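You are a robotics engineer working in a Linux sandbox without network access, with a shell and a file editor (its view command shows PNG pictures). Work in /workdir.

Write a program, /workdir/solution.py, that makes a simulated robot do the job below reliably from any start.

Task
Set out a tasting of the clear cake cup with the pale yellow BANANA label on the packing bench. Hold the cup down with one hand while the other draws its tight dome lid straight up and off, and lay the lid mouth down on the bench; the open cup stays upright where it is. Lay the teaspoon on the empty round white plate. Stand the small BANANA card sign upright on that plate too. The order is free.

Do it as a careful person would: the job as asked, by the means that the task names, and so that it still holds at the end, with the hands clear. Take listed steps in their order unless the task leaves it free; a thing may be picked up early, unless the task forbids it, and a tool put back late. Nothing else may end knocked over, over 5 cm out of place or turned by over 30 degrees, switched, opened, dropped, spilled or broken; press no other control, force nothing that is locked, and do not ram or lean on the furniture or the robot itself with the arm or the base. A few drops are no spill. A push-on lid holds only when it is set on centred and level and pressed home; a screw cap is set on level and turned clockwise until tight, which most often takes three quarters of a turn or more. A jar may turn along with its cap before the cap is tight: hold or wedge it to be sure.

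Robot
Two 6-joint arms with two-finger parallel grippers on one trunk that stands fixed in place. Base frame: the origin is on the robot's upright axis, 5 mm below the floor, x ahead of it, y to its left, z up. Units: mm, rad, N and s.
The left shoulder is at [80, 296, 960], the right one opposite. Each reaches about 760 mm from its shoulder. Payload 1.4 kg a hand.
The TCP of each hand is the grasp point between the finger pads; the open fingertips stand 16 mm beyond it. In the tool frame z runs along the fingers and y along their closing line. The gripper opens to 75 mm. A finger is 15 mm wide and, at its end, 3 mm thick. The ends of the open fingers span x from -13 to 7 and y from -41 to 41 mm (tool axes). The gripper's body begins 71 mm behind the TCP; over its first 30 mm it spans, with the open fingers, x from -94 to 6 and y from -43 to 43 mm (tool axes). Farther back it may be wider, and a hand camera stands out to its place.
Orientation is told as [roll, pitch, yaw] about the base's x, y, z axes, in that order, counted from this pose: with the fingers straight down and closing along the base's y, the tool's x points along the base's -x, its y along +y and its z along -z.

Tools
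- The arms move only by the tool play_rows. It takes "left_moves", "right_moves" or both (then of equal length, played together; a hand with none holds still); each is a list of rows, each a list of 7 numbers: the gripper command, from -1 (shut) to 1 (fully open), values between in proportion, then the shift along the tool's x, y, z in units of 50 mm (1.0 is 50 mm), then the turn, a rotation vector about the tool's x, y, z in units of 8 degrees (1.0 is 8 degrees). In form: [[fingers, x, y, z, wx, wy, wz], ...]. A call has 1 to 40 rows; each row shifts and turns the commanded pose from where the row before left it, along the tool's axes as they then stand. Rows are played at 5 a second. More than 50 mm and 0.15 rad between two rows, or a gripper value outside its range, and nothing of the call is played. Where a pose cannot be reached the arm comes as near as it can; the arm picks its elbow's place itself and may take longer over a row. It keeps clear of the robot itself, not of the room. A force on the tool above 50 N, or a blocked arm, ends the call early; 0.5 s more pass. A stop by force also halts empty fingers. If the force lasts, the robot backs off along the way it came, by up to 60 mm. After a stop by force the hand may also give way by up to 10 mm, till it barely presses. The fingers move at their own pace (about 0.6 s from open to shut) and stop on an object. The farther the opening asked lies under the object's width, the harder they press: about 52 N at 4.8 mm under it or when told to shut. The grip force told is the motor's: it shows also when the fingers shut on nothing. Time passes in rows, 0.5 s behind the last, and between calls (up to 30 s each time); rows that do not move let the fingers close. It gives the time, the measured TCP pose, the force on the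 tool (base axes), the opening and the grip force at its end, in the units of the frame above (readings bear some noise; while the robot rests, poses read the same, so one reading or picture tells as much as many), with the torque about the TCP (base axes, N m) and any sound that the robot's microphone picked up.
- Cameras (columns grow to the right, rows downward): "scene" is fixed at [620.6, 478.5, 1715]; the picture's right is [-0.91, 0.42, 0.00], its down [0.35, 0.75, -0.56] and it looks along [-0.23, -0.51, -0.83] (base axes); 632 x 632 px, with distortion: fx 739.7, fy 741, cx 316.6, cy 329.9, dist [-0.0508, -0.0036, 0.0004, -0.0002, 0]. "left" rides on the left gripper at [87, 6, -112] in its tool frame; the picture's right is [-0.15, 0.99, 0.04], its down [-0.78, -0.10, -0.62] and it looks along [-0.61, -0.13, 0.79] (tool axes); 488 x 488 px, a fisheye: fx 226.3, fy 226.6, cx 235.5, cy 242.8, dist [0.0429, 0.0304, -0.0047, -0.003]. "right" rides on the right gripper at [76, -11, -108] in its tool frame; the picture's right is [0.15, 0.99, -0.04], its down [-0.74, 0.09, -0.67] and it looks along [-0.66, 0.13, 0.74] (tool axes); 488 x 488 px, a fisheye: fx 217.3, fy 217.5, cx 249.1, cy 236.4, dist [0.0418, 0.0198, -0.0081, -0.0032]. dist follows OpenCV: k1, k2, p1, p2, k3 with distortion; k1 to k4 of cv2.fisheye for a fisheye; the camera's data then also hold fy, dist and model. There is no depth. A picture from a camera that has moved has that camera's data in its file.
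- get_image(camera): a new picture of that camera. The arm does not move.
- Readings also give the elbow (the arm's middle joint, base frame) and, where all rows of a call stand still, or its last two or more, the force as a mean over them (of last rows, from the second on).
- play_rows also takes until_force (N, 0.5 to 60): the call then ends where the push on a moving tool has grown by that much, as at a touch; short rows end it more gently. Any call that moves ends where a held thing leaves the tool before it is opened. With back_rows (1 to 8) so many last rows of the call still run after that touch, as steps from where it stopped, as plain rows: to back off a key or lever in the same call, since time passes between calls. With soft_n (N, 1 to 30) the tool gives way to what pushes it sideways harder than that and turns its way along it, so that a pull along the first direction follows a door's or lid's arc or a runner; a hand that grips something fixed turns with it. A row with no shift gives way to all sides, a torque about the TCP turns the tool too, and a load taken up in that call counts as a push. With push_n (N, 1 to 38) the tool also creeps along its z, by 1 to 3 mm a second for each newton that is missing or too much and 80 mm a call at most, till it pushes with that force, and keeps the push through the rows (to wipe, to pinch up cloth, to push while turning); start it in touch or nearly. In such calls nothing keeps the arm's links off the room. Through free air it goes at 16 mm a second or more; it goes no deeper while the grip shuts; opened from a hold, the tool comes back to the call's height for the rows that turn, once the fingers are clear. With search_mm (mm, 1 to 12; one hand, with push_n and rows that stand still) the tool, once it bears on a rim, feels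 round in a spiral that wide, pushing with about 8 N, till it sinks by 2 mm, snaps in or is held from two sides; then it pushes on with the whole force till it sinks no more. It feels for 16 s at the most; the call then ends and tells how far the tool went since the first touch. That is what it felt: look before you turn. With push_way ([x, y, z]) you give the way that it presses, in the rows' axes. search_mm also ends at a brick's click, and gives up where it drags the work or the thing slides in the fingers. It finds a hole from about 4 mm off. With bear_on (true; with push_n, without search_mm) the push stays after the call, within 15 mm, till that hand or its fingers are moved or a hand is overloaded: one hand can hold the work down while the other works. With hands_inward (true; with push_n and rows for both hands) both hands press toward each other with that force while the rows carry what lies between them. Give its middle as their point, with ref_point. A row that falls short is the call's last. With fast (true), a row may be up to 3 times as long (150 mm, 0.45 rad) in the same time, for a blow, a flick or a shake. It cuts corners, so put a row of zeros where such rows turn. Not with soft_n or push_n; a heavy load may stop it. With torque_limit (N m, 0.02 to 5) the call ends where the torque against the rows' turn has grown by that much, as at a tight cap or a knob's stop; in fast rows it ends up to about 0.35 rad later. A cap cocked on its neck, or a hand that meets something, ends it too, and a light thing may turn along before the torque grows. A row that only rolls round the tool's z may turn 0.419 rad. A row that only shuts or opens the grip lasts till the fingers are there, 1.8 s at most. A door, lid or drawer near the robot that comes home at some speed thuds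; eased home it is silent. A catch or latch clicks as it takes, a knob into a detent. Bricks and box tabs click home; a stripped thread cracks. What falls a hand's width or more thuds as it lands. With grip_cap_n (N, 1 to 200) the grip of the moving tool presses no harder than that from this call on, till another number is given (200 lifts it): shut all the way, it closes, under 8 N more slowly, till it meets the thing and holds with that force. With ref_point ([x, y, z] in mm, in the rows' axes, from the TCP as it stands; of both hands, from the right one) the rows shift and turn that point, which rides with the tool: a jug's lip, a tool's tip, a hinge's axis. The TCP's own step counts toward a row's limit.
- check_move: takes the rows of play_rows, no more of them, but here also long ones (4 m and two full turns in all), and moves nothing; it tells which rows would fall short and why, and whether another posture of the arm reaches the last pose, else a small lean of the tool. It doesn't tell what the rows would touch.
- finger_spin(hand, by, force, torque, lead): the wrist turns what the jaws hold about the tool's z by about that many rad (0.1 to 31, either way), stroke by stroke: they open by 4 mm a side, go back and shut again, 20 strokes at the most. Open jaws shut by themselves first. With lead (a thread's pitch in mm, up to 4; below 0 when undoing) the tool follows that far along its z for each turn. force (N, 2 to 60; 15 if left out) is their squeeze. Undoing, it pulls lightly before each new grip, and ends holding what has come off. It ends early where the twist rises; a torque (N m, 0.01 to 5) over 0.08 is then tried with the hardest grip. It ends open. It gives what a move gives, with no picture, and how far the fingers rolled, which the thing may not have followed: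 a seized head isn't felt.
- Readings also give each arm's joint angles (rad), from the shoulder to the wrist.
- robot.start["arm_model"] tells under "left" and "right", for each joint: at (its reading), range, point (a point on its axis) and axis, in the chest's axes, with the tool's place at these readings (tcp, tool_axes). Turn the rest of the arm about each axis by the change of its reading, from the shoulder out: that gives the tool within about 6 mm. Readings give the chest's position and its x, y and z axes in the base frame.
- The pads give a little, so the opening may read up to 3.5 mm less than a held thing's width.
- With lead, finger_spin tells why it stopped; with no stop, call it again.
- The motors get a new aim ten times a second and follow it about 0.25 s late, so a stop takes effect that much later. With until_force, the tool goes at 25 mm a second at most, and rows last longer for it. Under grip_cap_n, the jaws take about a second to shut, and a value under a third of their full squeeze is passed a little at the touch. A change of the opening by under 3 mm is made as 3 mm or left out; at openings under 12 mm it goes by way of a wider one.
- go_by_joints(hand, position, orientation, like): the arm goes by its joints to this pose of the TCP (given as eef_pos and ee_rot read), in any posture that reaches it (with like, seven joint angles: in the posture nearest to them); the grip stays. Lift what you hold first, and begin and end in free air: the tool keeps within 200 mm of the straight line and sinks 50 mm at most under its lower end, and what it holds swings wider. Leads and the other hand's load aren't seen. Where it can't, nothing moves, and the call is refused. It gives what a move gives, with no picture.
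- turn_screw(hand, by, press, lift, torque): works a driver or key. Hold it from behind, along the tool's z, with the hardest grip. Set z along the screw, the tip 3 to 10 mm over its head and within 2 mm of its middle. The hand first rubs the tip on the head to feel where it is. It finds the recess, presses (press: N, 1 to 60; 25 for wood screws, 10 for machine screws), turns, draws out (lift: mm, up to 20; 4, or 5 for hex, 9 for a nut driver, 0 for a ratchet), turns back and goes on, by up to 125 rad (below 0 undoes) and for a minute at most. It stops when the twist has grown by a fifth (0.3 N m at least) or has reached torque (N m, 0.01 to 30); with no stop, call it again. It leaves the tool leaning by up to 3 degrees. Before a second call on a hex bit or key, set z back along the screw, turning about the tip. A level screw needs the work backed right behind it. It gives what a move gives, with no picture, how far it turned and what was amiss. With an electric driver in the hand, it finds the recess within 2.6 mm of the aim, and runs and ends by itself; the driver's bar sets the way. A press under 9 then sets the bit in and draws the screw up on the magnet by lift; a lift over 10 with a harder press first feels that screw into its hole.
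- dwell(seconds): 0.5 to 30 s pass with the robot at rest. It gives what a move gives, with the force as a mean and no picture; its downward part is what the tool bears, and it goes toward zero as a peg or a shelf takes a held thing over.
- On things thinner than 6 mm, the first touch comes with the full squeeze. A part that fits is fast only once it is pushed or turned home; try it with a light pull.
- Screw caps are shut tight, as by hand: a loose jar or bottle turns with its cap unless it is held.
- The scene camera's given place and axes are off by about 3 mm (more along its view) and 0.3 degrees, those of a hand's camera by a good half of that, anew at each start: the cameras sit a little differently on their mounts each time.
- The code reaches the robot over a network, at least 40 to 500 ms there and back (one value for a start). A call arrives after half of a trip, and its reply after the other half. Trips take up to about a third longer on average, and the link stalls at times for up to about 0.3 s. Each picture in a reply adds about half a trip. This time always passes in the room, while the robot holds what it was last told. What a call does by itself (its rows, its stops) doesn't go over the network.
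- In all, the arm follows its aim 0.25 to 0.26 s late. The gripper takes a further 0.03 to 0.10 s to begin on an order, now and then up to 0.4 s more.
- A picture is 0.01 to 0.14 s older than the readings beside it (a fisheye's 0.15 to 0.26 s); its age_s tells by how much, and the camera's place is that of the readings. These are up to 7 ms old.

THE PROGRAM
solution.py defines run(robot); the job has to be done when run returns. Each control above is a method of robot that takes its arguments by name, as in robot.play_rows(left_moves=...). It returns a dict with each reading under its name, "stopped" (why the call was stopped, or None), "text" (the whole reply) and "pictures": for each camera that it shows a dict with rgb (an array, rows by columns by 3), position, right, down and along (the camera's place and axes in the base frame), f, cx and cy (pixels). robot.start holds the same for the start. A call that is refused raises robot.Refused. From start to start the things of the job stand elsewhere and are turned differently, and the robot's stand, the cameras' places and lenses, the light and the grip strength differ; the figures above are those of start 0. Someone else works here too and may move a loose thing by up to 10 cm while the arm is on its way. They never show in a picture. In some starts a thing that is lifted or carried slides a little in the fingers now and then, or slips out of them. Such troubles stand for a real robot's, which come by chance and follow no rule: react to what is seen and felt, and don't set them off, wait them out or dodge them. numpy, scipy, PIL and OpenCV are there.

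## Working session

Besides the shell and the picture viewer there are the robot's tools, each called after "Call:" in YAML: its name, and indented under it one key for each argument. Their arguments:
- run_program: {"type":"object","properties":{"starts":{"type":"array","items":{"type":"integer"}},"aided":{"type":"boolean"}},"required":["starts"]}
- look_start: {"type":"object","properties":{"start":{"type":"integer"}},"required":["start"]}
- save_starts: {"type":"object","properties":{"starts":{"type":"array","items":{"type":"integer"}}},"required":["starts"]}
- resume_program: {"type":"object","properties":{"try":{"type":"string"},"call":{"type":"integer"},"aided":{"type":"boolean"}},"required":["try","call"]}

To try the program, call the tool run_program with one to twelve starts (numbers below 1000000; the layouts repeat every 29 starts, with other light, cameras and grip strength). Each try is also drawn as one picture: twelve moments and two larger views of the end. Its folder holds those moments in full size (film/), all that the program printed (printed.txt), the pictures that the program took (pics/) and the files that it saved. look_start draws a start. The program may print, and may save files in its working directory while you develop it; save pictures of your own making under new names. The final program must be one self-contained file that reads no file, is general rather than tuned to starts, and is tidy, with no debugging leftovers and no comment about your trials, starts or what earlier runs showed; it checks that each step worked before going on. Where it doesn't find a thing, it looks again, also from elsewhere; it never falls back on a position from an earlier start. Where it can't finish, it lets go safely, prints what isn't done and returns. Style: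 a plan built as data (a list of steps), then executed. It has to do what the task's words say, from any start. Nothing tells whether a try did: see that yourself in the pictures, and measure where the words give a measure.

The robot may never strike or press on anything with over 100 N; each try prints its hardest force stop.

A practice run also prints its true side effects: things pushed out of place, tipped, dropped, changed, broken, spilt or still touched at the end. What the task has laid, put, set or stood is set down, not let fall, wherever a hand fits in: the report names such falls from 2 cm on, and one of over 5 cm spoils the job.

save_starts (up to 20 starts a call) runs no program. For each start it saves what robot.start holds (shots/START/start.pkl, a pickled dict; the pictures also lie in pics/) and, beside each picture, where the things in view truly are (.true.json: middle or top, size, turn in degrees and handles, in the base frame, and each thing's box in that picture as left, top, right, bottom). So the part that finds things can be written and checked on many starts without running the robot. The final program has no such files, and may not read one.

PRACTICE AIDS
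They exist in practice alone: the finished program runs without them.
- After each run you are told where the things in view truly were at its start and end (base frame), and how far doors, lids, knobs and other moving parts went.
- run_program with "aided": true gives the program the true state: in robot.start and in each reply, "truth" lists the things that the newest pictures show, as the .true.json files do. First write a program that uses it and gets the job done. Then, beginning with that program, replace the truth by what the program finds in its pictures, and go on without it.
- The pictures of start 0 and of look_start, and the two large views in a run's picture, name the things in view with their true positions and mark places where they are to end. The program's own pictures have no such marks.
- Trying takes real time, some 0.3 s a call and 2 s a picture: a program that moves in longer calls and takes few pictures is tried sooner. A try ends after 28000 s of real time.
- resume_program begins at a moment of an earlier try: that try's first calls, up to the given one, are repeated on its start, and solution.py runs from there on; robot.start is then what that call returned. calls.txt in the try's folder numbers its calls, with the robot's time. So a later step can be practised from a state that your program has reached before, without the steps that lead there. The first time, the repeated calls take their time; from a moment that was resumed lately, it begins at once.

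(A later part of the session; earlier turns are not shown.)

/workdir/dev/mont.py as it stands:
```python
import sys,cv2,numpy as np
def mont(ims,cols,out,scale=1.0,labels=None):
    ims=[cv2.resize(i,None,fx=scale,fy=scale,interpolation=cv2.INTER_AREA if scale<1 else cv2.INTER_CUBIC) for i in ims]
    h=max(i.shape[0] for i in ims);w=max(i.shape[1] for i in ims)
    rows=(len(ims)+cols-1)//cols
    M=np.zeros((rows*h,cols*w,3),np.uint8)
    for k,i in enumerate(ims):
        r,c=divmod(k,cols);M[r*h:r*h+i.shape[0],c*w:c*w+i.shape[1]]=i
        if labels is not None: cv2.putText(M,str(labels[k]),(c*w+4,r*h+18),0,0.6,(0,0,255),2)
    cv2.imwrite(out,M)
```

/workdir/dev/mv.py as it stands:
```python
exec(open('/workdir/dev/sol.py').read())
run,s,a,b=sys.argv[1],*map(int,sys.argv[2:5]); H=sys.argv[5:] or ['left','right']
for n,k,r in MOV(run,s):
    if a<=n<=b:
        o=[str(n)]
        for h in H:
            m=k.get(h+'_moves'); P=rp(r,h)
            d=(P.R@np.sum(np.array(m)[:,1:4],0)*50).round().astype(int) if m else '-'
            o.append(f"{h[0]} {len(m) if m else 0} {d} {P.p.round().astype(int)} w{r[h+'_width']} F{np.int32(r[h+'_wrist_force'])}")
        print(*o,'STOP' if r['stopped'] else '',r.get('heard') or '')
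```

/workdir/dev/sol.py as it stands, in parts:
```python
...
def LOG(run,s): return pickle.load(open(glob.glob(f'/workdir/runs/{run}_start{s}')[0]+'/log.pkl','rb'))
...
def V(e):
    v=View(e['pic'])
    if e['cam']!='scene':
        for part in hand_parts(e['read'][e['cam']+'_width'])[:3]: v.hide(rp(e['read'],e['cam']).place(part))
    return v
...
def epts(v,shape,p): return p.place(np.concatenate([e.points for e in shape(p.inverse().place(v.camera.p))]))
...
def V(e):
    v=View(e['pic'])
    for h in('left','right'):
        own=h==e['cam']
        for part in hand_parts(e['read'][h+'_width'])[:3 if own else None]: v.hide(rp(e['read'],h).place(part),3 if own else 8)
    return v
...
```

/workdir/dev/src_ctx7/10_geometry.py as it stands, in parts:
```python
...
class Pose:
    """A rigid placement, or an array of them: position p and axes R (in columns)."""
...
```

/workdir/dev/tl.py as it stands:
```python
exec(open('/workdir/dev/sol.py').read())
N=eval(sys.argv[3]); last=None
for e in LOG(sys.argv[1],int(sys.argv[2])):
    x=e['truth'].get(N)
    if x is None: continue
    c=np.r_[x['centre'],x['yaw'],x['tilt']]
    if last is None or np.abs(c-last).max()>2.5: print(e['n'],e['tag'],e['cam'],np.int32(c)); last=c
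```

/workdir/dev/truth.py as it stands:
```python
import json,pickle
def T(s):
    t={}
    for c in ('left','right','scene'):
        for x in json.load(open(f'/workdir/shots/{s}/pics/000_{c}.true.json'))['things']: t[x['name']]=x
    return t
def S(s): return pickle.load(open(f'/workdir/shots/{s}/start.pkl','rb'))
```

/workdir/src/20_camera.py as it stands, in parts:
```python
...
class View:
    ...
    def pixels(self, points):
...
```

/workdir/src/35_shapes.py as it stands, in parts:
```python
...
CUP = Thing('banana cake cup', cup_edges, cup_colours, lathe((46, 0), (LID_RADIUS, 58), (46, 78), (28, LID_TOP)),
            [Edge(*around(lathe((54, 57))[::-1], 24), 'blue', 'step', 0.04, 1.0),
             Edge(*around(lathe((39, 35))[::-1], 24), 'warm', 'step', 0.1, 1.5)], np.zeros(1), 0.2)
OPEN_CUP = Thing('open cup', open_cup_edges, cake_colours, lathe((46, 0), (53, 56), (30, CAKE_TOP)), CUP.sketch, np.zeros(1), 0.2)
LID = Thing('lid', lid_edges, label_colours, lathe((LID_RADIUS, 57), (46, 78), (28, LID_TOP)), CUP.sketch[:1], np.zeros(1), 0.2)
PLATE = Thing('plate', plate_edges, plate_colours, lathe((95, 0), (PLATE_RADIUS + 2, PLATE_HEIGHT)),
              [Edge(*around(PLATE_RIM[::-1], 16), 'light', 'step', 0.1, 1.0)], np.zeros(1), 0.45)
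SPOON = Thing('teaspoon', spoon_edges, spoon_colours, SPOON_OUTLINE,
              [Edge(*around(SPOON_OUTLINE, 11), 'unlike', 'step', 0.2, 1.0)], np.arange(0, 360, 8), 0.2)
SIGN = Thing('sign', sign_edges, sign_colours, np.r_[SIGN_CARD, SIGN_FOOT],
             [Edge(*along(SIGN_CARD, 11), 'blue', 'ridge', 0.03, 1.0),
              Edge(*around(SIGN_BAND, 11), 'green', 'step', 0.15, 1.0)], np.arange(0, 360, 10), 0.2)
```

Call:
run_program:
  starts: [106,107,108,109,110,111,112,113,114,115,116,117]
  aided: true

```text
start 106: the program ran to its end; ended at 1125 s after 610 calls; force stops 0; side effects: cup banana was moved or tipped; picture: runs/046_start106/film.png
truly, at the start (base frame, mm): banana cake cup middle [605.0, 212.0, 932.0], turned -89.0 degrees; teaspoon middle [467.0, 59.0, 911.0], turned 66.0 degrees; side plate middle [562.0, -91.0, 914.0], turned 86.0 degrees; banana sign middle [478.0, -302.0, 930.0], turned -152.0 degrees; small banana cake middle [605.0, 212.0, 939.0], turned -61.0 degrees; banana dome lid middle [605.0, 212.0, 979.0], turned -89.0 degrees; right bench cupboard door middle [397.0, -420.0, 515.0], turned to 0.0 degrees (shut 0.0, open 108.0); bud pot middle [721.0, -356.0, 930.0], turned 84.0 degrees; spare silk sunflower middle [724.0, -355.0, 955.0], turned 84.0 degrees; left bench cupboard door middle [455.0, 143.0, 515.0], turned to 0.0 degrees (shut 0.0, open 108.0); cream jug middle [727.0, -205.0, 954.0], turned -174.0 degrees
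truly, at the end (base frame, mm): banana cake cup middle [729.0, 211.0, 932.0], turned 176.0 degrees; teaspoon middle [562.0, -102.0, 918.0], turned 0.0 degrees; side plate middle [562.0, -74.0, 914.0], turned 81.0 degrees; banana sign middle [568.0, -46.0, 936.0], turned -176.0 degrees; spare silk sunflower middle [724.0, -355.0, 955.0], turned 84.0 degrees; bud pot middle [721.0, -356.0, 930.0], turned 84.0 degrees; banana dome lid middle [729.0, 211.0, 979.0], turned 175.0 degrees; small banana cake middle [729.0, 211.0, 939.0], turned -158.0 degrees; cream jug middle [727.0, -205.0, 954.0], turned -174.0 degrees; carrot dome lid middle [702.0, -592.0, 979.0], turned -90.0 degrees
truly, parts that move: right bench cupboard door turns from 0 (shut) to 108 (open) degrees: 0 at the start, 0 to 0 on the way, 0 at the end; left bench cupboard door turns from 0 (shut) to 108 (open) degrees: 0 at the start, 0 to 0 on the way, 0 at the end; microwave power dial turns from 0 (shut) to 180 (open) degrees: 180 at the start, 180 to 180 on the way, 180 at the end; microwave timer dial turns from 0 (shut) to 300 (open) degrees: 0 at the start, 0 to 0 on the way, 0 at the end; microwave door turns from 0 (shut) to 100 (open) degrees: 0 at the start, 0 to 0 on the way, 0 at the end; microwave turntable turns from 0 (shut) to 90 (open) degrees: 0 at the start, 0 to 0 on the way, 0 at the end; stand mixer beater turns from 0 (shut) to 180 (open) degrees: 0 at the start, 0 to 0 on the way, 0 at the end

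start 107: the program ran to its end; ended at 346 s after 207 calls; force stops 0; side effects: none; picture: runs/046_start107/film.png
truly, at the start (base frame, mm): banana cake cup middle [561.0, 320.0, 925.0], turned -103.0 degrees; teaspoon middle [582.0, 103.0, 904.0], turned -165.0 degrees; side plate middle [468.0, -44.0, 907.0], turned 95.0 degrees; banana sign middle [410.0, -278.0, 922.0], turned 48.0 degrees; banana dome lid middle [561.0, 320.0, 972.0], turned -103.0 degrees; small banana cake middle [561.0, 320.0, 931.0], turned -75.0 degrees
truly, at the end (base frame, mm): banana cake cup middle [571.0, 319.0, 925.0], turned -107.0 degrees; teaspoon middle [470.0, -12.0, 912.0], turned 179.0 degrees; side plate middle [468.0, -44.0, 907.0], turned 95.0 degrees; banana sign middle [473.0, -72.0, 928.0], turned 0.0 degrees; small banana cake middle [570.0, 318.0, 931.0], turned -79.0 degrees; banana dome lid middle [582.0, 135.0, 915.0], turned -104.0 degrees; spare silk sunflower middle [705.0, -268.0, 948.0], turned 84.0 degrees; carrot dome lid middle [687.0, -499.0, 972.0], turned -147.0 degrees; bud pot middle [702.0, -268.0, 923.0], turned 85.0 degrees; small carrot cake middle [687.0, -499.0, 931.0], turned 140.0 degrees; carrot cake cup middle [687.0, -499.0, 925.0], turned -147.0 degrees
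truly, parts that move: microwave power dial turns from 0 (shut) to 180 (open) degrees: 180 at the start, 180 to 180 on the way, 180 at the end; microwave timer dial turns from 0 (shut) to 300 (open) degrees: 0 at the start, 0 to 0 on the way, 0 at the end; microwave door turns from 0 (shut) to 100 (open) degrees: 0 at the start, 0 to 0 on the way, 0 at the end; microwave turntable turns from 0 (shut) to 90 (open) degrees: 0 at the start, 0 to 0 on the way, 0 at the end; right bench cupboard door turns from 0 (shut) to 108 (open) degrees: 0 at the start, 0 to 0 on the way, 0 at the end

start 108: the program ran to its end; ended at 245 s after 171 calls; force stops 0; side effects: none; picture: runs/046_start108/film.png
truly, at the start (base frame, mm): banana cake cup middle [526.0, 153.0, 936.0], turned -84.0 degrees; teaspoon middle [449.0, 46.0, 915.0], turned -19.0 degrees; side plate middle [506.0, -169.0, 918.0], turned -86.0 degrees; banana sign middle [524.0, -355.0, 934.0], turned 58.0 degrees; small banana cake middle [526.0, 153.0, 942.0], turned -56.0 degrees; banana dome lid middle [526.0, 153.0, 983.0], turned -84.0 degrees; cream jug middle [669.0, -212.0, 958.0], turned -125.0 degrees; right bench cupboard door middle [394.0, -472.0, 518.0], turned to 0.0 degrees (shut 0.0, open 108.0); bud pot middle [712.0, -381.0, 934.0], turned 89.0 degrees; spare silk sunflower middle [715.0, -380.0, 959.0], turned 89.0 degrees; left bench cupboard door middle [405.0, 95.0, 518.0], turned to 0.0 degrees (shut 0.0, open 108.0)
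truly, at the end (base frame, mm): banana cake cup middle [527.0, 151.0, 936.0], turned -84.0 degrees; teaspoon middle [515.0, -216.0, 924.0], turned -6.0 degrees; side plate middle [507.0, -172.0, 918.0], turned -84.0 degrees; banana sign middle [516.0, -145.0, 940.0], turned 13.0 degrees; small banana cake middle [527.0, 152.0, 942.0], turned -56.0 degrees; spare silk sunflower middle [715.0, -380.0, 959.0], turned 89.0 degrees; cream jug middle [669.0, -212.0, 958.0], turned -125.0 degrees; banana dome lid middle [466.0, 19.0, 926.0], turned -113.0 degrees; bud pot middle [712.0, -381.0, 934.0], turned 89.0 degrees; carrot dome lid middle [694.0, -548.0, 983.0], turned -131.0 degrees; small carrot cake middle [694.0, -548.0, 942.0], turned 156.0 degrees; carrot cake cup middle [694.0, -548.0, 936.0], turned -131.0 degrees
truly, parts that move: right bench cupboard door turns from 0 (shut) to 108 (open) degrees: 0 at the start, 0 to 0 on the way, 0 at the end; left bench cupboard door turns from 0 (shut) to 108 (open) degrees: 0 at the start, 0 to 0 on the way, 0 at the end; microwave door turns from 0 (shut) to 100 (open) degrees: 0 at the start, 0 to 0 on the way, 0 at the end; microwave power dial turns from 0 (shut) to 180 (open) degrees: 180 at the start, 180 to 180 on the way, 180 at the end; microwave timer dial turns from 0 (shut) to 300 (open) degrees: 0 at the start, 0 to 0 on the way, 0 at the end; microwave turntable turns from 0 (shut) to 90 (open) degrees: 0 at the start, 0 to 0 on the way, 0 at the end; stand mixer beater turns from 0 (shut) to 180 (open) degrees: 0 at the start, 0 to 0 on the way, 0 at the end

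start 109: the program ran to its end; ended at 439 s after 267 calls; force stops 0; side effects: none; picture: runs/046_start109/film.png
truly, at the start (base frame, mm): banana cake cup middle [524.0, 137.0, 934.0], turned -78.0 degrees; teaspoon middle [431.0, -20.0, 913.0], turned -139.0 degrees; side plate middle [469.0, -172.0, 916.0], turned 98.0 degrees; banana sign middle [451.0, -317.0, 930.0], turned -11.0 degrees; banana dome lid middle [524.0, 137.0, 981.0], turned -78.0 degrees; small banana cake middle [524.0, 137.0, 940.0], turned -50.0 degrees; carrot dome lid middle [599.0, -618.0, 981.0], turned -153.0 degrees; small carrot cake middle [599.0, -618.0, 940.0], turned 134.0 degrees; carrot cake cup middle [599.0, -618.0, 934.0], turned -153.0 degrees; spare silk sunflower middle [663.0, -411.0, 957.0], turned 85.0 degrees; bud pot middle [660.0, -411.0, 932.0], turned 85.0 degrees
truly, at the end (base frame, mm): banana cake cup middle [524.0, 119.0, 934.0], turned -81.0 degrees; teaspoon middle [482.0, -125.0, 919.0], turned 175.0 degrees; side plate middle [482.0, -133.0, 916.0], turned 87.0 degrees; banana sign middle [484.0, -160.0, 937.0], turned -178.0 degrees; banana dome lid middle [408.0, -438.0, 924.0], turned -133.0 degrees; small banana cake middle [524.0, 119.0, 940.0], turned -52.0 degrees; spare silk sunflower middle [663.0, -411.0, 957.0], turned 85.0 degrees; cream jug middle [655.0, -250.0, 956.0], turned 152.0 degrees; bud pot middle [660.0, -411.0, 932.0], turned 85.0 degrees; carrot dome lid middle [599.0, -618.0, 981.0], turned -153.0 degrees; small carrot cake middle [599.0, -618.0, 940.0], turned 134.0 degrees; carrot cake cup middle [599.0, -618.0, 934.0], turned -153.0 degrees; glass of glaze middle [662.0, -34.0, 948.0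], turned 67.0 degrees; microwave door middle [790.0, 172.0, 1047.0], turned to 0.0 degrees (shut 0.0, open 100.0)
truly, parts that move: microwave door turns from 0 (shut) to 100 (open) degrees: 0 at the start, 0 to 0 on the way, 0 at the end; microwave power dial turns from 0 (shut) to 180 (open) degrees: 180 at the start, 180 to 180 on the way, 180 at the end; microwave timer dial turns from 0 (shut) to 300 (open) degrees: 0 at the start, 0 to 0 on the way, 0 at the end; left bench cupboard door turns from 0 (shut) to 108 (open) degrees: 0 at the start, 0 to 0 on the way, 0 at the end; microwave turntable turns from 0 (shut) to 90 (open) degrees: 0 at the start, 0 to 0 on the way, 0 at the end; stand mixer beater turns from 0 (shut) to 180 (open) degrees: 0 at the start, 0 to 0 on the way, 0 at the end

start 110: the program ran to its end; ended at 320 s after 207 calls; force stops 0; side effects: none; picture: runs/046_start110/film.png
truly, at the start (base frame, mm): banana cake cup middle [510.0, 287.0, 927.0], turned -90.0 degrees; teaspoon middle [513.0, 144.0, 906.0], turned 143.0 degrees; side plate middle [492.0, -77.0, 909.0], turned 121.0 degrees; banana sign middle [523.0, -272.0, 924.0], turned 163.0 degrees; small banana cake middle [510.0, 287.0, 933.0], turned -62.0 degrees; banana dome lid middle [510.0, 287.0, 974.0], turned -90.0 degrees; glass of glaze middle [642.0, 93.0, 941.0], turned 146.0 degrees; left bench cupboard door middle [390.0, 172.0, 509.0], turned to 0.0 degrees (shut 0.0, open 108.0); right bench cupboard door middle [447.0, -391.0, 509.0], turned to 0.0 degrees (shut 0.0, open 108.0); spare silk sunflower middle [754.0, -262.0, 950.0], turned 96.0 degrees; bud pot middle [752.0, -263.0, 925.0], turned 96.0 degrees
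truly, at the end (base frame, mm): banana cake cup middle [520.0, 271.0, 927.0], turned -89.0 degrees; teaspoon middle [488.0, -52.0, 912.0], turned -175.0 degrees; side plate middle [493.0, -77.0, 909.0], turned 122.0 degrees; banana sign middle [496.0, -106.0, 930.0], turned -179.0 degrees; small banana cake middle [519.0, 271.0, 933.0], turned -62.0 degrees; banana dome lid middle [496.0, 127.0, 917.0], turned -127.0 degrees; spare silk sunflower middle [754.0, -262.0, 950.0], turned 96.0 degrees; microwave door middle [775.0, 334.0, 1040.0], turned to 0.0 degrees (shut 0.0, open 100.0); glass of glaze middle [643.0, 93.0, 941.0], turned 146.0 degrees; bud pot middle [752.0, -263.0, 925.0], turned 96.0 degrees
truly, parts that move: left bench cupboard door turns from 0 (shut) to 108 (open) degrees: 0 at the start, 0 to 0 on the way, 0 at the end; right bench cupboard door turns from 0 (shut) to 108 (open) degrees: 0 at the start, 0 to 0 on the way, 0 at the end; microwave door turns from 0 (shut) to 100 (open) degrees: 0 at the start, 0 to 0 on the way, 0 at the end; microwave power dial turns from 0 (shut) to 180 (open) degrees: 180 at the start, 180 to 180 on the way, 180 at the end; microwave timer dial turns from 0 (shut) to 300 (open) degrees: 0 at the start, 0 to 0 on the way, 0 at the end; microwave turntable turns from 0 (shut) to 90 (open) degrees: 0 at the start, 0 to 0 on the way, 0 at the end; stand mixer beater turns from 0 (shut) to 180 (open) degrees: 0 at the start, 0 to 0 on the way, 0 at the end

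start 111: the program ran to its end; ended at 287 s after 152 calls; force stops 0; side effects: none; picture: runs/046_start111/film.png
truly, at the start (base frame, mm): banana cake cup middle [609.0, 214.0, 922.0], turned -106.0 degrees; teaspoon middle [503.0, 142.0, 901.0], turned -69.0 degrees; side plate middle [556.0, -138.0, 904.0], turned -18.0 degrees; banana sign middle [536.0, -321.0, 920.0], turned -175.0 degrees; small banana cake middle [609.0, 214.0, 929.0], turned -78.0 degrees; banana dome lid middle [609.0, 214.0, 969.0], turned -106.0 degrees; right bench cupboard door middle [429.0, -414.0, 505.0], turned to 0.0 degrees (shut 0.0, open 108.0); left bench cupboard door middle [484.0, 150.0, 505.0], turned to 0.0 degrees (shut 0.0, open 108.0); cream jug middle [723.0, -212.0, 944.0], turned -130.0 degrees; glass of glaze middle [747.0, 30.0, 937.0], turned 105.0 degrees; spare silk sunflower middle [756.0, -347.0, 945.0], turned 84.0 degrees; bud pot middle [753.0, -347.0, 920.0], turned 84.0 degrees
truly, at the end (base frame, mm): banana cake cup middle [609.0, 214.0, 922.0], turned -106.0 degrees; teaspoon middle [561.0, -103.0, 909.0], turned -179.0 degrees; side plate middle [559.0, -136.0, 904.0], turned -18.0 degrees; banana sign middle [536.0, -321.0, 920.0], turned -175.0 degrees; banana dome lid middle [609.0, 214.0, 969.0], turned -106.0 degrees; small banana cake middle [609.0, 214.0, 929.0], turned -78.0 degrees; glass of glaze middle [747.0, 30.0, 937.0], turned 105.0 degrees; microwave timer dial middle [843.0, 7.0, 991.0], turned to 0.0 degrees (shut 0.0, open 300.0); microwave door middle [893.0, 233.0, 1035.0], turned to 0.0 degrees (shut 0.0, open 100.0); microwave power dial middle [843.0, 7.0, 1089.0], turned to 180.0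 degrees (shut 0.0, open 180.0); cream jug middle [723.0, -212.0, 944.0], turned -130.0 degrees
truly, parts that move: right bench cupboard door turns from 0 (shut) to 108 (open) degrees: 0 at the start, 0 to 0 on the way, 0 at the end; left bench cupboard door turns from 0 (shut) to 108 (open) degrees: 0 at the start, 0 to 0 on the way, 0 at the end; microwave power dial turns from 0 (shut) to 180 (open) degrees: 180 at the start, 180 to 180 on the way, 180 at the end; microwave timer dial turns from 0 (shut) to 300 (open) degrees: 0 at the start, 0 to 0 on the way, 0 at the end; microwave door turns from 0 (shut) to 100 (open) degrees: 0 at the start, 0 to 0 on the way, 0 at the end

start 112: the program ran to its end; ended at 295 s after 178 calls; force stops 0; side effects: none; picture: runs/046_start112/film.png
truly, at the start (base frame, mm): banana cake cup middle [655.0, 243.0, 931.0], turned -87.0 degrees; teaspoon middle [633.0, 58.0, 911.0], turned -144.0 degrees; side plate middle [578.0, -101.0, 913.0], turned 174.0 degrees; banana sign middle [549.0, -284.0, 929.0], turned -5.0 degrees; small banana cake middle [655.0, 243.0, 938.0], turned -59.0 degrees; banana dome lid middle [655.0, 243.0, 978.0], turned -87.0 degrees; right bench cupboard door middle [477.0, -391.0, 514.0], turned to 0.0 degrees (shut 0.0, open 108.0); spare silk sunflower middle [805.0, -331.0, 954.0], turned 83.0 degrees; bud pot middle [802.0, -331.0, 929.0], turned 83.0 degrees; cream jug middle [776.0, -168.0, 953.0], turned 119.0 degrees; left bench cupboard door middle [543.0, 172.0, 514.0], turned to 0.0 degrees (shut 0.0, open 108.0)
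truly, at the end (base frame, mm): banana cake cup middle [658.0, 241.0, 931.0], turned -87.0 degrees; teaspoon middle [583.0, -72.0, 917.0], turned 156.0 degrees; side plate middle [575.0, -96.0, 913.0], turned 174.0 degrees; banana sign middle [573.0, -124.0, 935.0], turned -19.0 degrees; small banana cake middle [658.0, 240.0, 938.0], turned -59.0 degrees; spare silk sunflower middle [805.0, -331.0, 954.0], turned 83.0 degrees
truly, parts that move: right bench cupboard door turns from 0 (shut) to 108 (open) degrees: 0 at the start, 0 to 0 on the way, 0 at the end; left bench cupboard door turns from 0 (shut) to 108 (open) degrees: 0 at the start, 0 to 0 on the way, 0 at the end; microwave timer dial turns from 0 (shut) to 300 (open) degrees: 0 at the start, 0 to 0 on the way, 0 at the end; microwave power dial turns from 0 (shut) to 180 (open) degrees: 180 at the start, 180 to 180 on the way, 180 at the end; microwave door turns from 0 (shut) to 100 (open) degrees: 0 at the start, 0 to 0 on the way, 0 at the end; microwave turntable turns from 0 (shut) to 90 (open) degrees: 0 at the start, 0 to 0 on the way, 0 at the end

start 113: the program ran to its end; ended at 334 s after 190 calls; force stops 0; side effects: none; picture: runs/046_start113/film.png
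truly, at the start (base frame, mm): banana cake cup middle [541.0, 259.0, 931.0], turned -74.0 degrees; teaspoon middle [560.0, 127.0, 910.0], turned -140.0 degrees; side plate middle [530.0, -89.0, 913.0], turned -169.0 degrees; banana sign middle [508.0, -244.0, 927.0], turned 120.0 degrees; small banana cake middle [541.0, 259.0, 937.0], turned -46.0 degrees; banana dome lid middle [541.0, 259.0, 978.0], turned -74.0 degrees; left bench cupboard door middle [428.0, 202.0, 513.0], turned to 0.0 degrees (shut 0.0, open 108.0); right bench cupboard door middle [452.0, -364.0, 513.0], turned to 0.0 degrees (shut 0.0, open 108.0); carrot cake cup middle [711.0, -430.0, 931.0], turned -82.0 degrees; small carrot cake middle [711.0, -430.0, 937.0], turned -155.0 degrees; carrot dome lid middle [711.0, -430.0, 978.0], turned -82.0 degrees
truly, at the end (base frame, mm): banana cake cup middle [543.0, 251.0, 931.0], turned -74.0 degrees; teaspoon middle [540.0, -51.0, 919.0], turned 171.0 degrees; side plate middle [530.0, -89.0, 913.0], turned -169.0 degrees; banana sign middle [549.0, -115.0, 936.0], turned 176.0 degrees; small banana cake middle [543.0, 252.0, 937.0], turned -45.0 degrees; banana dome lid middle [568.0, 97.0, 921.0], turned -65.0 degrees; carrot dome lid middle [711.0, -430.0, 978.0], turned -82.0 degrees; small carrot cake middle [711.0, -430.0, 937.0], turned -155.0 degrees; carrot cake cup middle [711.0, -430.0, 931.0], turned -82.0 degrees; spare silk sunflower middle [766.0, -253.0, 954.0], turned 92.0 degrees; cream jug middle [696.0, -86.0, 953.0], turned 127.0 degrees; bud pot middle [764.0, -254.0, 929.0], turned 92.0 degrees; microwave door middle [822.0, 341.0, 1044.0], turned to 0.0 degrees (shut 0.0, open 100.0)
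truly, parts that move: left bench cupboard door turns from 0 (shut) to 108 (open) degrees: 0 at the start, 0 to 0 on the way, 0 at the end; right bench cupboard door turns from 0 (shut) to 108 (open) degrees: 0 at the start, 0 to 0 on the way, 0 at the end; microwave power dial turns from 0 (shut) to 180 (open) degrees: 180 at the start, 180 to 180 on the way, 180 at the end; microwave timer dial turns from 0 (shut) to 300 (open) degrees: 0 at the start, 0 to 0 on the way, 0 at the end; microwave door turns from 0 (shut) to 100 (open) degrees: 0 at the start, 0 to 0 on the way, 0 at the end

start 114: the program ran to its end; ended at 253 s after 184 calls; force stops 0; side effects: none; picture: runs/046_start114/film.png
truly, at the start (base frame, mm): banana cake cup middle [523.0, 143.0, 932.0], turned -94.0 degrees; teaspoon middle [477.0, -24.0, 911.0], turned 163.0 degrees; side plate middle [504.0, -177.0, 914.0], turned 85.0 degrees; banana sign middle [521.0, -389.0, 929.0], turned 35.0 degrees; small banana cake middle [523.0, 143.0, 938.0], turned -66.0 degrees; banana dome lid middle [523.0, 143.0, 978.0], turned -94.0 degrees; bud pot middle [692.0, -395.0, 930.0], turned 86.0 degrees; spare silk sunflower middle [694.0, -395.0, 955.0], turned 86.0 degrees; right bench cupboard door middle [370.0, -471.0, 514.0], turned to 0.0 degrees (shut 0.0, open 108.0); cream jug middle [712.0, -200.0, 954.0], turned -139.0 degrees; left bench cupboard door middle [408.0, 94.0, 514.0], turned to 0.0 degrees (shut 0.0, open 108.0)
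truly, at the end (base frame, mm): banana cake cup middle [516.0, 131.0, 932.0], turned -94.0 degrees; teaspoon middle [509.0, -142.0, 918.0], turned 173.0 degrees; side plate middle [506.0, -169.0, 914.0], turned 85.0 degrees; banana sign middle [513.0, -199.0, 935.0], turned 2.0 degrees; small banana cake middle [516.0, 131.0, 938.0], turned -67.0 degrees; spare silk sunflower middle [694.0, -395.0, 955.0], turned 86.0 degrees; bud pot middle [692.0, -395.0, 930.0], turned 86.0 degrees; banana dome lid middle [451.0, 26.0, 922.0], turned -111.0 degrees; cream jug middle [712.0, -200.0, 954.0], turned -139.0 degrees
truly, parts that move: right bench cupboard door turns from 0 (shut) to 108 (open) degrees: 0 at the start, 0 to 0 on the way, 0 at the end; left bench cupboard door turns from 0 (shut) to 108 (open) degrees: 0 at the start, 0 to 0 on the way, 0 at the end; microwave door turns from 0 (shut) to 100 (open) degrees: 0 at the start, 0 to 0 on the way, 0 at the end; microwave power dial turns from 0 (shut) to 180 (open) degrees: 180 at the start, 180 to 180 on the way, 180 at the end; microwave timer dial turns from 0 (shut) to 300 (open) degrees: 0 at the start, 0 to 0 on the way, 0 at the end; microwave turntable turns from 0 (shut) to 90 (open) degrees: 0 at the start, 0 to 0 on the way, 0 at the end

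start 115: the program ran to its end; ended at 278 s after 157 calls; force stops 0; side effects: none; picture: runs/046_start115/film.png
truly, at the start (base frame, mm): banana cake cup middle [577.0, 120.0, 919.0], turned -113.0 degrees; teaspoon middle [559.0, -34.0, 898.0], turned -20.0 degrees; side plate middle [510.0, -245.0, 901.0], turned 11.0 degrees; banana sign middle [449.0, -462.0, 915.0], turned 12.0 degrees; small banana cake middle [577.0, 120.0, 925.0], turned -85.0 degrees; banana dome lid middle [577.0, 120.0, 966.0], turned -113.0 degrees; glass of glaze middle [693.0, -86.0, 933.0], turned 68.0 degrees; spare silk sunflower middle [734.0, -442.0, 942.0], turned 84.0 degrees; right bench cupboard door middle [407.0, -506.0, 501.0], turned to 0.0 degrees (shut 0.0, open 108.0); bud pot middle [731.0, -442.0, 917.0], turned 84.0 degrees
truly, at the end (base frame, mm): banana cake cup middle [579.0, 114.0, 919.0], turned -113.0 degrees; teaspoon middle [512.0, -280.0, 906.0], turned 8.0 degrees; side plate middle [510.0, -245.0, 901.0], turned 11.0 degrees; banana sign middle [512.0, -215.0, 921.0], turned 16.0 degrees; small banana cake middle [579.0, 114.0, 925.0], turned -85.0 degrees; banana dome lid middle [586.0, -57.0, 909.0], turned -129.0 degrees; spare silk sunflower middle [734.0, -442.0, 942.0], turned 84.0 degrees; bud pot middle [731.0, -442.0, 917.0], turned 84.0 degrees; cream jug middle [751.0, -279.0, 941.0], turned -153.0 degrees; glass of glaze middle [693.0, -86.0, 933.0], turned 68.0 degrees
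truly, parts that move: right bench cupboard door turns from 0 (shut) to 108 (open) degrees: 0 at the start, 0 to 0 on the way, 0 at the end; microwave door turns from 0 (shut) to 100 (open) degrees: 0 at the start, 0 to 0 on the way, 0 at the end; microwave power dial turns from 0 (shut) to 180 (open) degrees: 180 at the start, 180 to 180 on the way, 180 at the end; microwave timer dial turns from 0 (shut) to 300 (open) degrees: 0 at the start, 0 to 0 on the way, 0 at the end; left bench cupboard door turns from 0 (shut) to 108 (open) degrees: 0 at the start, 0 to 0 on the way, 0 at the end

start 116: the program ran to its end; ended at 264 s after 176 calls; force stops 0; side effects: none; picture: runs/046_start116/film.png
truly, at the start (base frame, mm): banana cake cup middle [512.0, 226.0, 933.0], turned -97.0 degrees; teaspoon middle [501.0, 105.0, 912.0], turned 168.0 degrees; side plate middle [521.0, -50.0, 915.0], turned 94.0 degrees; banana sign middle [604.0, -238.0, 929.0], turned 22.0 degrees; small banana cake middle [512.0, 226.0, 939.0], turned -69.0 degrees; banana dome lid middle [512.0, 226.0, 979.0], turned -97.0 degrees; left bench cupboard door middle [390.0, 166.0, 515.0], turned to 0.0 degrees (shut 0.0, open 108.0); right bench cupboard door middle [436.0, -398.0, 515.0], turned to 0.0 degrees (shut 0.0, open 108.0); spare silk sunflower middle [746.0, -275.0, 955.0], turned 95.0 degrees; bud pot middle [743.0, -276.0, 931.0], turned 95.0 degrees
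truly, at the end (base frame, mm): banana cake cup middle [526.0, 214.0, 933.0], turned -87.0 degrees; teaspoon middle [521.0, -16.0, 919.0], turned -174.0 degrees; side plate middle [522.0, -49.0, 915.0], turned 94.0 degrees; banana sign middle [530.0, -74.0, 935.0], turned 10.0 degrees; banana dome lid middle [506.0, -370.0, 923.0], turned 164.0 degrees; small banana cake middle [525.0, 215.0, 939.0], turned -60.0 degrees; spare silk sunflower middle [746.0, -275.0, 955.0], turned 95.0 degrees; microwave door middle [778.0, 320.0, 1046.0], turned to 0.0 degrees (shut 0.0, open 100.0); bud pot middle [743.0, -276.0, 931.0], turned 95.0 degrees
truly, parts that move: left bench cupboard door turns from 0 (shut) to 108 (open) degrees: 0 at the start, 0 to 0 on the way, 0 at the end; right bench cupboard door turns from 0 (shut) to 108 (open) degrees: 0 at the start, 0 to 0 on the way, 0 at the end; microwave door turns from 0 (shut) to 100 (open) degrees: 0 at the start, 0 to 0 on the way, 0 at the end; microwave power dial turns from 0 (shut) to 180 (open) degrees: 180 at the start, 180 to 180 on the way, 180 at the end; microwave timer dial turns from 0 (shut) to 300 (open) degrees: 0 at the start, 0 to 0 on the way, 0 at the end; microwave turntable turns from 0 (shut) to 90 (open) degrees: 0 at the start, 0 to 0 on the way, 0 at the end

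start 117: the program ran to its end; ended at 276 s after 160 calls; force stops 0; side effects: none; picture: runs/046_start117/film.png
truly, at the start (base frame, mm): banana cake cup middle [551.0, 293.0, 933.0], turned -76.0 degrees; teaspoon middle [458.0, 120.0, 912.0], turned 176.0 degrees; side plate middle [537.0, -34.0, 915.0], turned 12.0 degrees; banana sign middle [515.0, -254.0, 929.0], turned -121.0 degrees; small banana cake middle [551.0, 293.0, 939.0], turned -48.0 degrees; banana dome lid middle [551.0, 293.0, 979.0], turned -76.0 degrees; left bench cupboard door middle [419.0, 227.0, 515.0], turned to 0.0 degrees (shut 0.0, open 108.0); right bench cupboard door middle [472.0, -337.0, 515.0], turned to 0.0 degrees (shut 0.0, open 108.0); glass of glaze middle [696.0, 115.0, 947.0], turned 135.0 degrees
truly, at the end (base frame, mm): banana cake cup middle [551.0, 293.0, 933.0], turned -76.0 degrees; teaspoon middle [542.0, -1.0, 920.0], turned 178.0 degrees; side plate middle [539.0, -33.0, 915.0], turned 12.0 degrees; banana sign middle [515.0, -254.0, 929.0], turned -121.0 degrees; banana dome lid middle [551.0, 293.0, 979.0], turned -76.0 degrees; small banana cake middle [551.0, 293.0, 939.0], turned -48.0 degrees; glass of glaze middle [696.0, 115.0, 947.0], turned 135.0 degrees; microwave timer dial middle [799.0, 155.0, 1002.0], turned to 0.0 degrees (shut 0.0, open 300.0); cream jug middle [727.0, 7.0, 955.0], turned 146.0 degrees; microwave power dial middle [799.0, 155.0, 1099.0], turned to 180.0 degrees (shut 0.0, open 180.0); microwave door middle [804.0, 386.0, 1046.0], turned to 0.0 degrees (shut 0.0, open 100.0)
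truly, parts that move: left bench cupboard door turns from 0 (shut) to 108 (open) degrees: 0 at the start, 0 to 0 on the way, 0 at the end; right bench cupboard door turns from 0 (shut) to 108 (open) degrees: 0 at the start, 0 to 0 on the way, 0 at the end; microwave door turns from 0 (shut) to 100 (open) degrees: 0 at the start, 0 to 0 on the way, 0 at the end; microwave power dial turns from 0 (shut) to 180 (open) degrees: 180 at the start, 180 to 180 on the way, 180 at the end; microwave timer dial turns from 0 (shut) to 300 (open) degrees: 0 at the start, 0 to 0 on the way, 0 at the end
```

```bash
cd /workdir && python3 dev/r.py
```

```text
106[19]: ?sign0.26; T11 spoon r c15 d65; rel w5.6 t5; O84 l c28 s8 t-12 (-8,-1); !118 None; slip; slip; slip; slip; slip; slip; slip; slip; !153 None; slip; L12.0 P9.5 w 63.4 45.7; (-12,-55); >> the lid did not come off.; O202 r c117 s33 t18 (-3,-41); slip; slip; !259 None; slip; L17.5 P11.5 w 0.0 47.6; (82,-47); >> the lid did not come off.; O299 r c547 s40 t9 (46,-32); >> something is in the way of the right hand.; ?cup0.17; S345{cup -8,-21 y0}; O370 r c91 s40 t12 (15,-17); slip; !421 None; slip; L15.0 P10.0 w 0.0 46.6; (81,-25); >> the lid did not come off.; ?cup0.17; O474 r c909 s33 t18 (53,-16); slip; slip; slip; !528 None; slip; L16.0 P9.0 w 0.0 47.3; (124,-1); >> the lid did not come off.; ?sign0.29; ?sign0.28; >> Cannot lay the lid mouth down on the bench: it is not to ; T572 sign r c70 d57; rel w2.0 t2; >> NOT done: draw the lid off the banana cake cup.; >> NOT done: lay the lid mouth down on the bench.; END (124,-1) 0,0,13,0,0
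107[20]: T11 spoon l c15 d55; rel w5.5 t3; O58 r c51 s0 t-0 (0,0); L8.0 P5.0 w 0.0 54.2 pop; (10,-1); T130 sign r c41 d57; >> the fingers missed the sign.; S148{sign -24,-40 y-1}; T148 sign r c29 d57; >> the fingers missed the sign.; T166 sign r c41 d57; rel w2.0 t1; END (10,-1) 0,0,13,0,0
108[21]: T11 spoon r c27 d60; rel w2.1 t86; O62 l c0 s0 t-0 (0,0); L3.0 P5.5 w 73.1 54.3 pop; !110 None; (1,-2); T137 sign r c10 d61; rel w2.1 t1; END (1,-2) 0,0,3,0,0
109[22]: T11 spoon r c25 d70; rel w1.6 t88; O56 l c0 s0 t0 (0,0); !103 None; slip; !105 None; slip; L5.0 P7.0 w 63.7 54.1 pop; (0,-18); T140 sign r c143 d69; >> the plate is not where it was.; rel w1.9 t1; T186 sign r c141 d69; rel w1.9 t1; T225 sign r c131 d69; rel w1.9 t2; END (0,-18) 0,0,18,0,0
110[23]: T11 spoon l c25 d55; !28 None; >> a move was stopped: stopped in row 4 (left hand): the hel; rel w0.0 t18; ?spoon0.1; T49 spoon l c25 d55; rel w5.7 t3; O94 l c10 s0 t0 (0,0); slip; !138 None; slip; L5.0 P7.5 w 64.5 54.8 pop; (10,-16); T166 sign r c44 d69; rel w1.9 t2; END (10,-16) 0,0,13,0,0
111[24]: T11 spoon l c93 d50; >> the fingers missed the teaspoon.; T39 spoon r c57 d54; rel w5.2 t6; >> the banana cake cup is not where it was.; >> the banana cake cup is not where it was.; >> the banana cake cup is not where it was.; O132 r c53 s0 t-0 (0,0); >> the banana cake cup is not where it was.; >> the banana cake cup is not where it was.; ENOUGH
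112[25]: T11 spoon l c139 d49; rel w4.3 t16; O72 r c57 s0 t-0 (0,0); L11.5 P8.5 w 0.0 54.0 pop; (3,-2); T146 sign r c66 d43; rel w1.9 t1; END (3,-2) 0,0,15,0,0
113[26]: ?spoon0.19; S20{cup -8,23 y3}; T20 spoon l c42 d55; >> the teaspoon is not where it was.; T34 spoon r c57 d50; rel w5.5 t7; O76 l c10 s0 t-0 (0,0); L3.0 P4.0 w 72.5 54.2 pop; !119 None; (2,-8); T144 sign r c11 d65; rel w2.0 t5; END (2,-8) 0,0,24,11,0
114[27]: T11 spoon r c31 d60; rel w1.6 t89; O57 l c7 s0 t-0 (0,0); !100 None; L3.0 P5.0 w 63.5 54.0 pop; (-7,-12); T139 sign r c37 d61; rel w1.9 t2; END (-7,-12) 0,0,13,0,0
115[28]: T11 spoon r c20 d55; rel w5.0 t20; O53 l c0 s0 t0 (0,0); L3.0 P3.5 w 70.0 55.2 pop; !92 None; (2,-6); T119 sign r c16 d65; rel w1.8 t6; S157{lid 40,-43 y-4}; END (2,-6) 0,0,11,0,0
116[0]: T11 spoon l c36 d55; rel w5.4 t9; O58 l c0 s0 t0 (0,0); L3.0 P5.5 w 68.0 54.4 pop; !109 None; (14,-12); T138 sign r c44 d57; rel w2.2 t1; END (14,-12) 0,0,13,0,0
117[1]: ?spoon0.23; S20{sign 23,19 y2}; T20 spoon l c19 d55; >> the teaspoon is not where it was.; ?spoon0.2; S46{sign 18,24 y0}; T46 spoon l c25 d55; rel w5.8 t18; >> the banana cake cup is not where it was.; >> the banana cake cup is not where it was.; >> the banana cake cup is not where it was.; >> the banana cake cup is not where it was.; S152{spoon 44,62 y2}; S152{sign 21,14 y0}; O156 r c58 s0 t-0 (0,0); >> the banana cake cup is not where it was.; ENOUGH
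```

```bash
cd /workdir && cat > dev/tr.py <<'E'
# montage of tracked pictures: tr.py "[(run,start,n0,n1)]" [failed only]
exec(open('/workdir/dev/sol.py').read())
TH={t.name:t for t in (CUP,OPEN_CUP,LID,PLATE,SPOON,SIGN)}
ims=[];lab=[]
for run,s,a,b in eval(sys.argv[1]):
    for e in LOG(run,s):
        if a<=e['n']<=b and e['cam']!='scene' and e['tag']!='survey':
            v=V(e); im=v.rgb[...,::-1].copy(); im[v.unhidden==0]//=2
            for name,exp,got in e.get('tracks',[]):
                for P,c in((exp,(255,0,0)),(got,(0,0,255))):
                    if P is not None:
                        for u in v.pixels(epts(v,TH[name].shape,Pose(*P))): cv2.circle(im,tuple(np.int32(u.round()).tolist()),1,c,-1)
            ims.append(im); lab.append('%d:%d'%(s,e['n']))
mont(ims,int(sys.argv[2]) if len(sys.argv)>2 else 3,'/workdir/dev/z.png',float(sys.argv[3]) if len(sys.argv)>3 else 0.85,lab)
E
python3 dev/tr.py "[('046',111,80,100),('046',117,90,100)]"
```

```text
(no output)
```

View /workdir/dev/z.png

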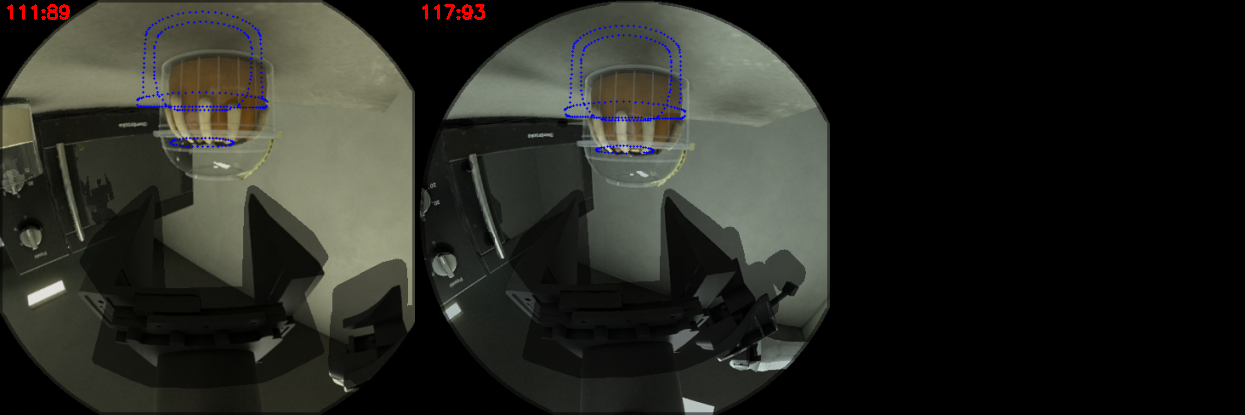

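```bash
cd /workdir && python3 dev/tr.py "[('046',107,130,180),('046',109,140,175),('046',113,165,182)]" 4 0.7; python3 dev/tl.py 046 107 NG; python3 dev/tl.py 046 109 NG;  python3 dev/tl.py 046 109 NP; python3 dev/tl.py 046 113 NG; python3 dev/tl.py 046 113 NS; grep -h "^take" runs/046_start1{09,13}/dbg.txt
```

```text
5 survey scene [ 410 -278  922   48    0]
133 take right [ 462 -228  922   48    0]
177 set_down right [471 -77 959   0   1]
180 set_down right [474 -73 952   0   1]
196 set_down right [473 -72 929   0   1]
5 survey scene [ 451 -317  930  -11    0]
156 set_down right [407  55 973 144   2]
161 set_down right [403  62 954 142   2]
175 set_down right [ 451 -317  931  -11    1]
199 set_down right [407  34 973 143   1]
205 set_down right [401  43 955 142   2]
214 set_down right [400  41 932 143   1]
244 set_down right [ 474 -167  977 -177    1]
246 set_down right [ 481 -163  962 -177    1]
256 set_down right [ 484 -161  937 -178    2]
5 survey scene [ 469 -172  916   98    0]
42 set_down right [ 486 -131  916   87    0]
47 survey scene [ 480 -135  916   87    0]
5 survey scene [ 508 -244  927  120    0]
158 set_down right [ 553 -118  983  175    5]
162 set_down right [ 549 -120  958  175    3]
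179 set_down right [ 550 -120  938  175    5]
184 survey scene [ 549 -115  936  176   11]
5 survey scene [ 560  127  910 -140    0]
23 take left [ 546   59  910 -138   13]
49 set_down right [530 -41 955 175  10]
51 set_down right [535 -49 936 173   7]
63 set_down right [538 -45 921 173   7]
68 survey scene [539 -52 919 171  24]
take 11 teaspoon right cost 25 dn 70 spot [ 463. -133.  918.] 180.0
take 140 sign right cost 143 dn 69 spot [398.  60. 909.] 140.0
take 186 sign right cost 141 dn 69 spot [398.  42. 909.] 140.0
take 225 sign right cost 131 dn 69 spot [ 475. -167.  918.] 180.0
take 20 teaspoon left cost 42 dn 55 spot [548. -45. 917.] 160.0
take 34 teaspoon right cost 57 dn 50 spot [533. -42. 917.] 180.0
take 144 sign right cost 11 dn 65 spot [ 533. -113.  917.] 180.0
```

View /workdir/dev/z.png

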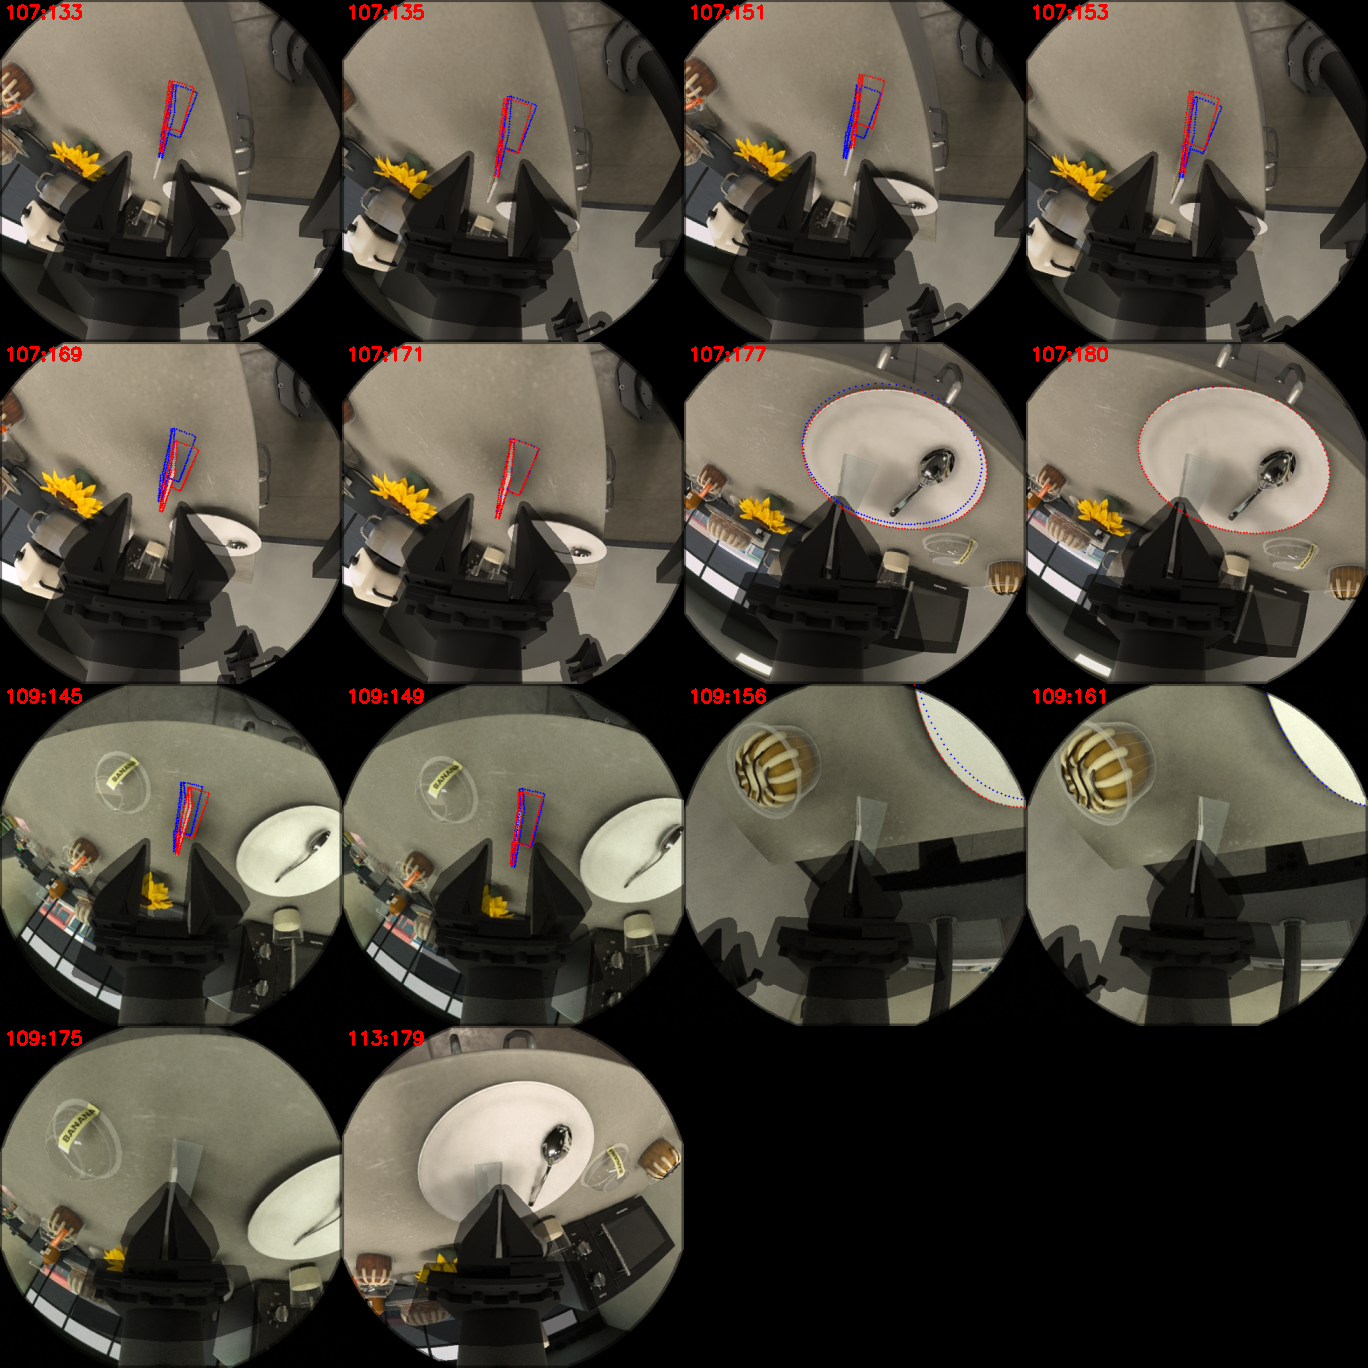

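```bash
cd /workdir && python3 dev/mv.py 046 109 12 44 right | cut -c1-70 | paste - -; python3 dev/tl.py 046 109 NS | head -6; python3 dev/tr.py "[('046',109,11,45),('046',113,145,160)]" 4 0.7
```

```text
12 r 11 [ -34  290 -166] [416 -38 992] w33.6 F[-7 -5 -4]  	13 r 1 [ 1  1 -3] [418 -36 990] w33.6 F[-4 -4 -2]  
15 r 4 [  8  15 -29] [426 -21 956] w33.6 F[4 2 2]  	16 r 1 [-1  0  4] [426 -21 956] w33.6 F[8 6 3]  
17 r 1 [ 0 -1  3] [425 -22 961] w33.6 F[7 5 2]  	19 r 3 [  6   5 -25] [429 -16 947] w33.6 F[3 2 2]  
20 r 1 [ 2 -2 -9] [431 -17 937] w33.6 F[-3 -1  0]  	21 r 2 [ 0  0 -3] [432 -16 936] w33.6 F[0 0 1]  
22 r 2 [ 0  0 -4] [432 -17 930] w33.6 F[0 1 1]  	23 r 2 [ 0  0 -3] [432 -17 927] w33.6 F[-1  0  1]  
24 r 2 [ 0  0 -4] [433 -16 926] w33.6 F[2 2 3]  	25 r 2 [ 0  0 -4] [433 -16 925] w33.6 F[3 2 5]  
26 r 2 [ 0  0 -4] [433 -17 925] w33.6 F[2 2 8]  	27 r 2 [0 0 0] [438 -21 925] w5.4 F[2 1 5]  
28 r 7 [ 0  0 55] [433 -21 965] w5.4 F[-8 -6 -4]  	29 r 14 [ -12 -110   15] [ 461 -131  971] w5.4 F[-4 -1  0]  
30 r 1 [ 1 -2 -1] [ 462 -132  970] w5.4 F[-4 -1 -2]  	32 r 2 [  5   4 -16] [ 469 -128  956] w5.4 F[1 1 2]  
34 r 1 [-1  0 -6] [ 468 -129  950] w5.4 F[-7 -2 -2]  	35 r 2 [ 0  0 -4] [ 469 -128  949] w5.4 F[0 0 1]  
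36 r 2 [ 0  0 -4] [ 468 -128  944] w5.4 F[0 0 0]  	37 r 2 [ 0  0 -4] [ 468 -128  940] w5.4 F[0 0 0]  
38 r 2 [ 0  0 -4] [ 468 -128  937] w5.4 F[0 0 1]  	39 r 2 [ 0  0 -4] [ 470 -127  935] w5.1 F[1 1 1]  
40 r 2 [-1  0 -4] [ 473 -127  935] w1.6 F[3 1 3]  	41 r 2 [-1  0 -4] [ 477 -125  934] w1.6 F[4 2 5]  
43 r 2 [0 0 0] [ 474 -126  930] w23.7 F[2 1 3]  	44 r 8 [-9 -1 74] [ 457 -132  990] w23.7 F[3 1 0]  
5 survey scene [ 431  -20  913 -139    0]
31 set_down right [ 456 -132  960  180   12]
33 set_down right [ 463 -129  945 -179   14]
42 set_down right [ 472 -124  922  174   88]
47 survey scene [ 480 -126  919  175   18]
```

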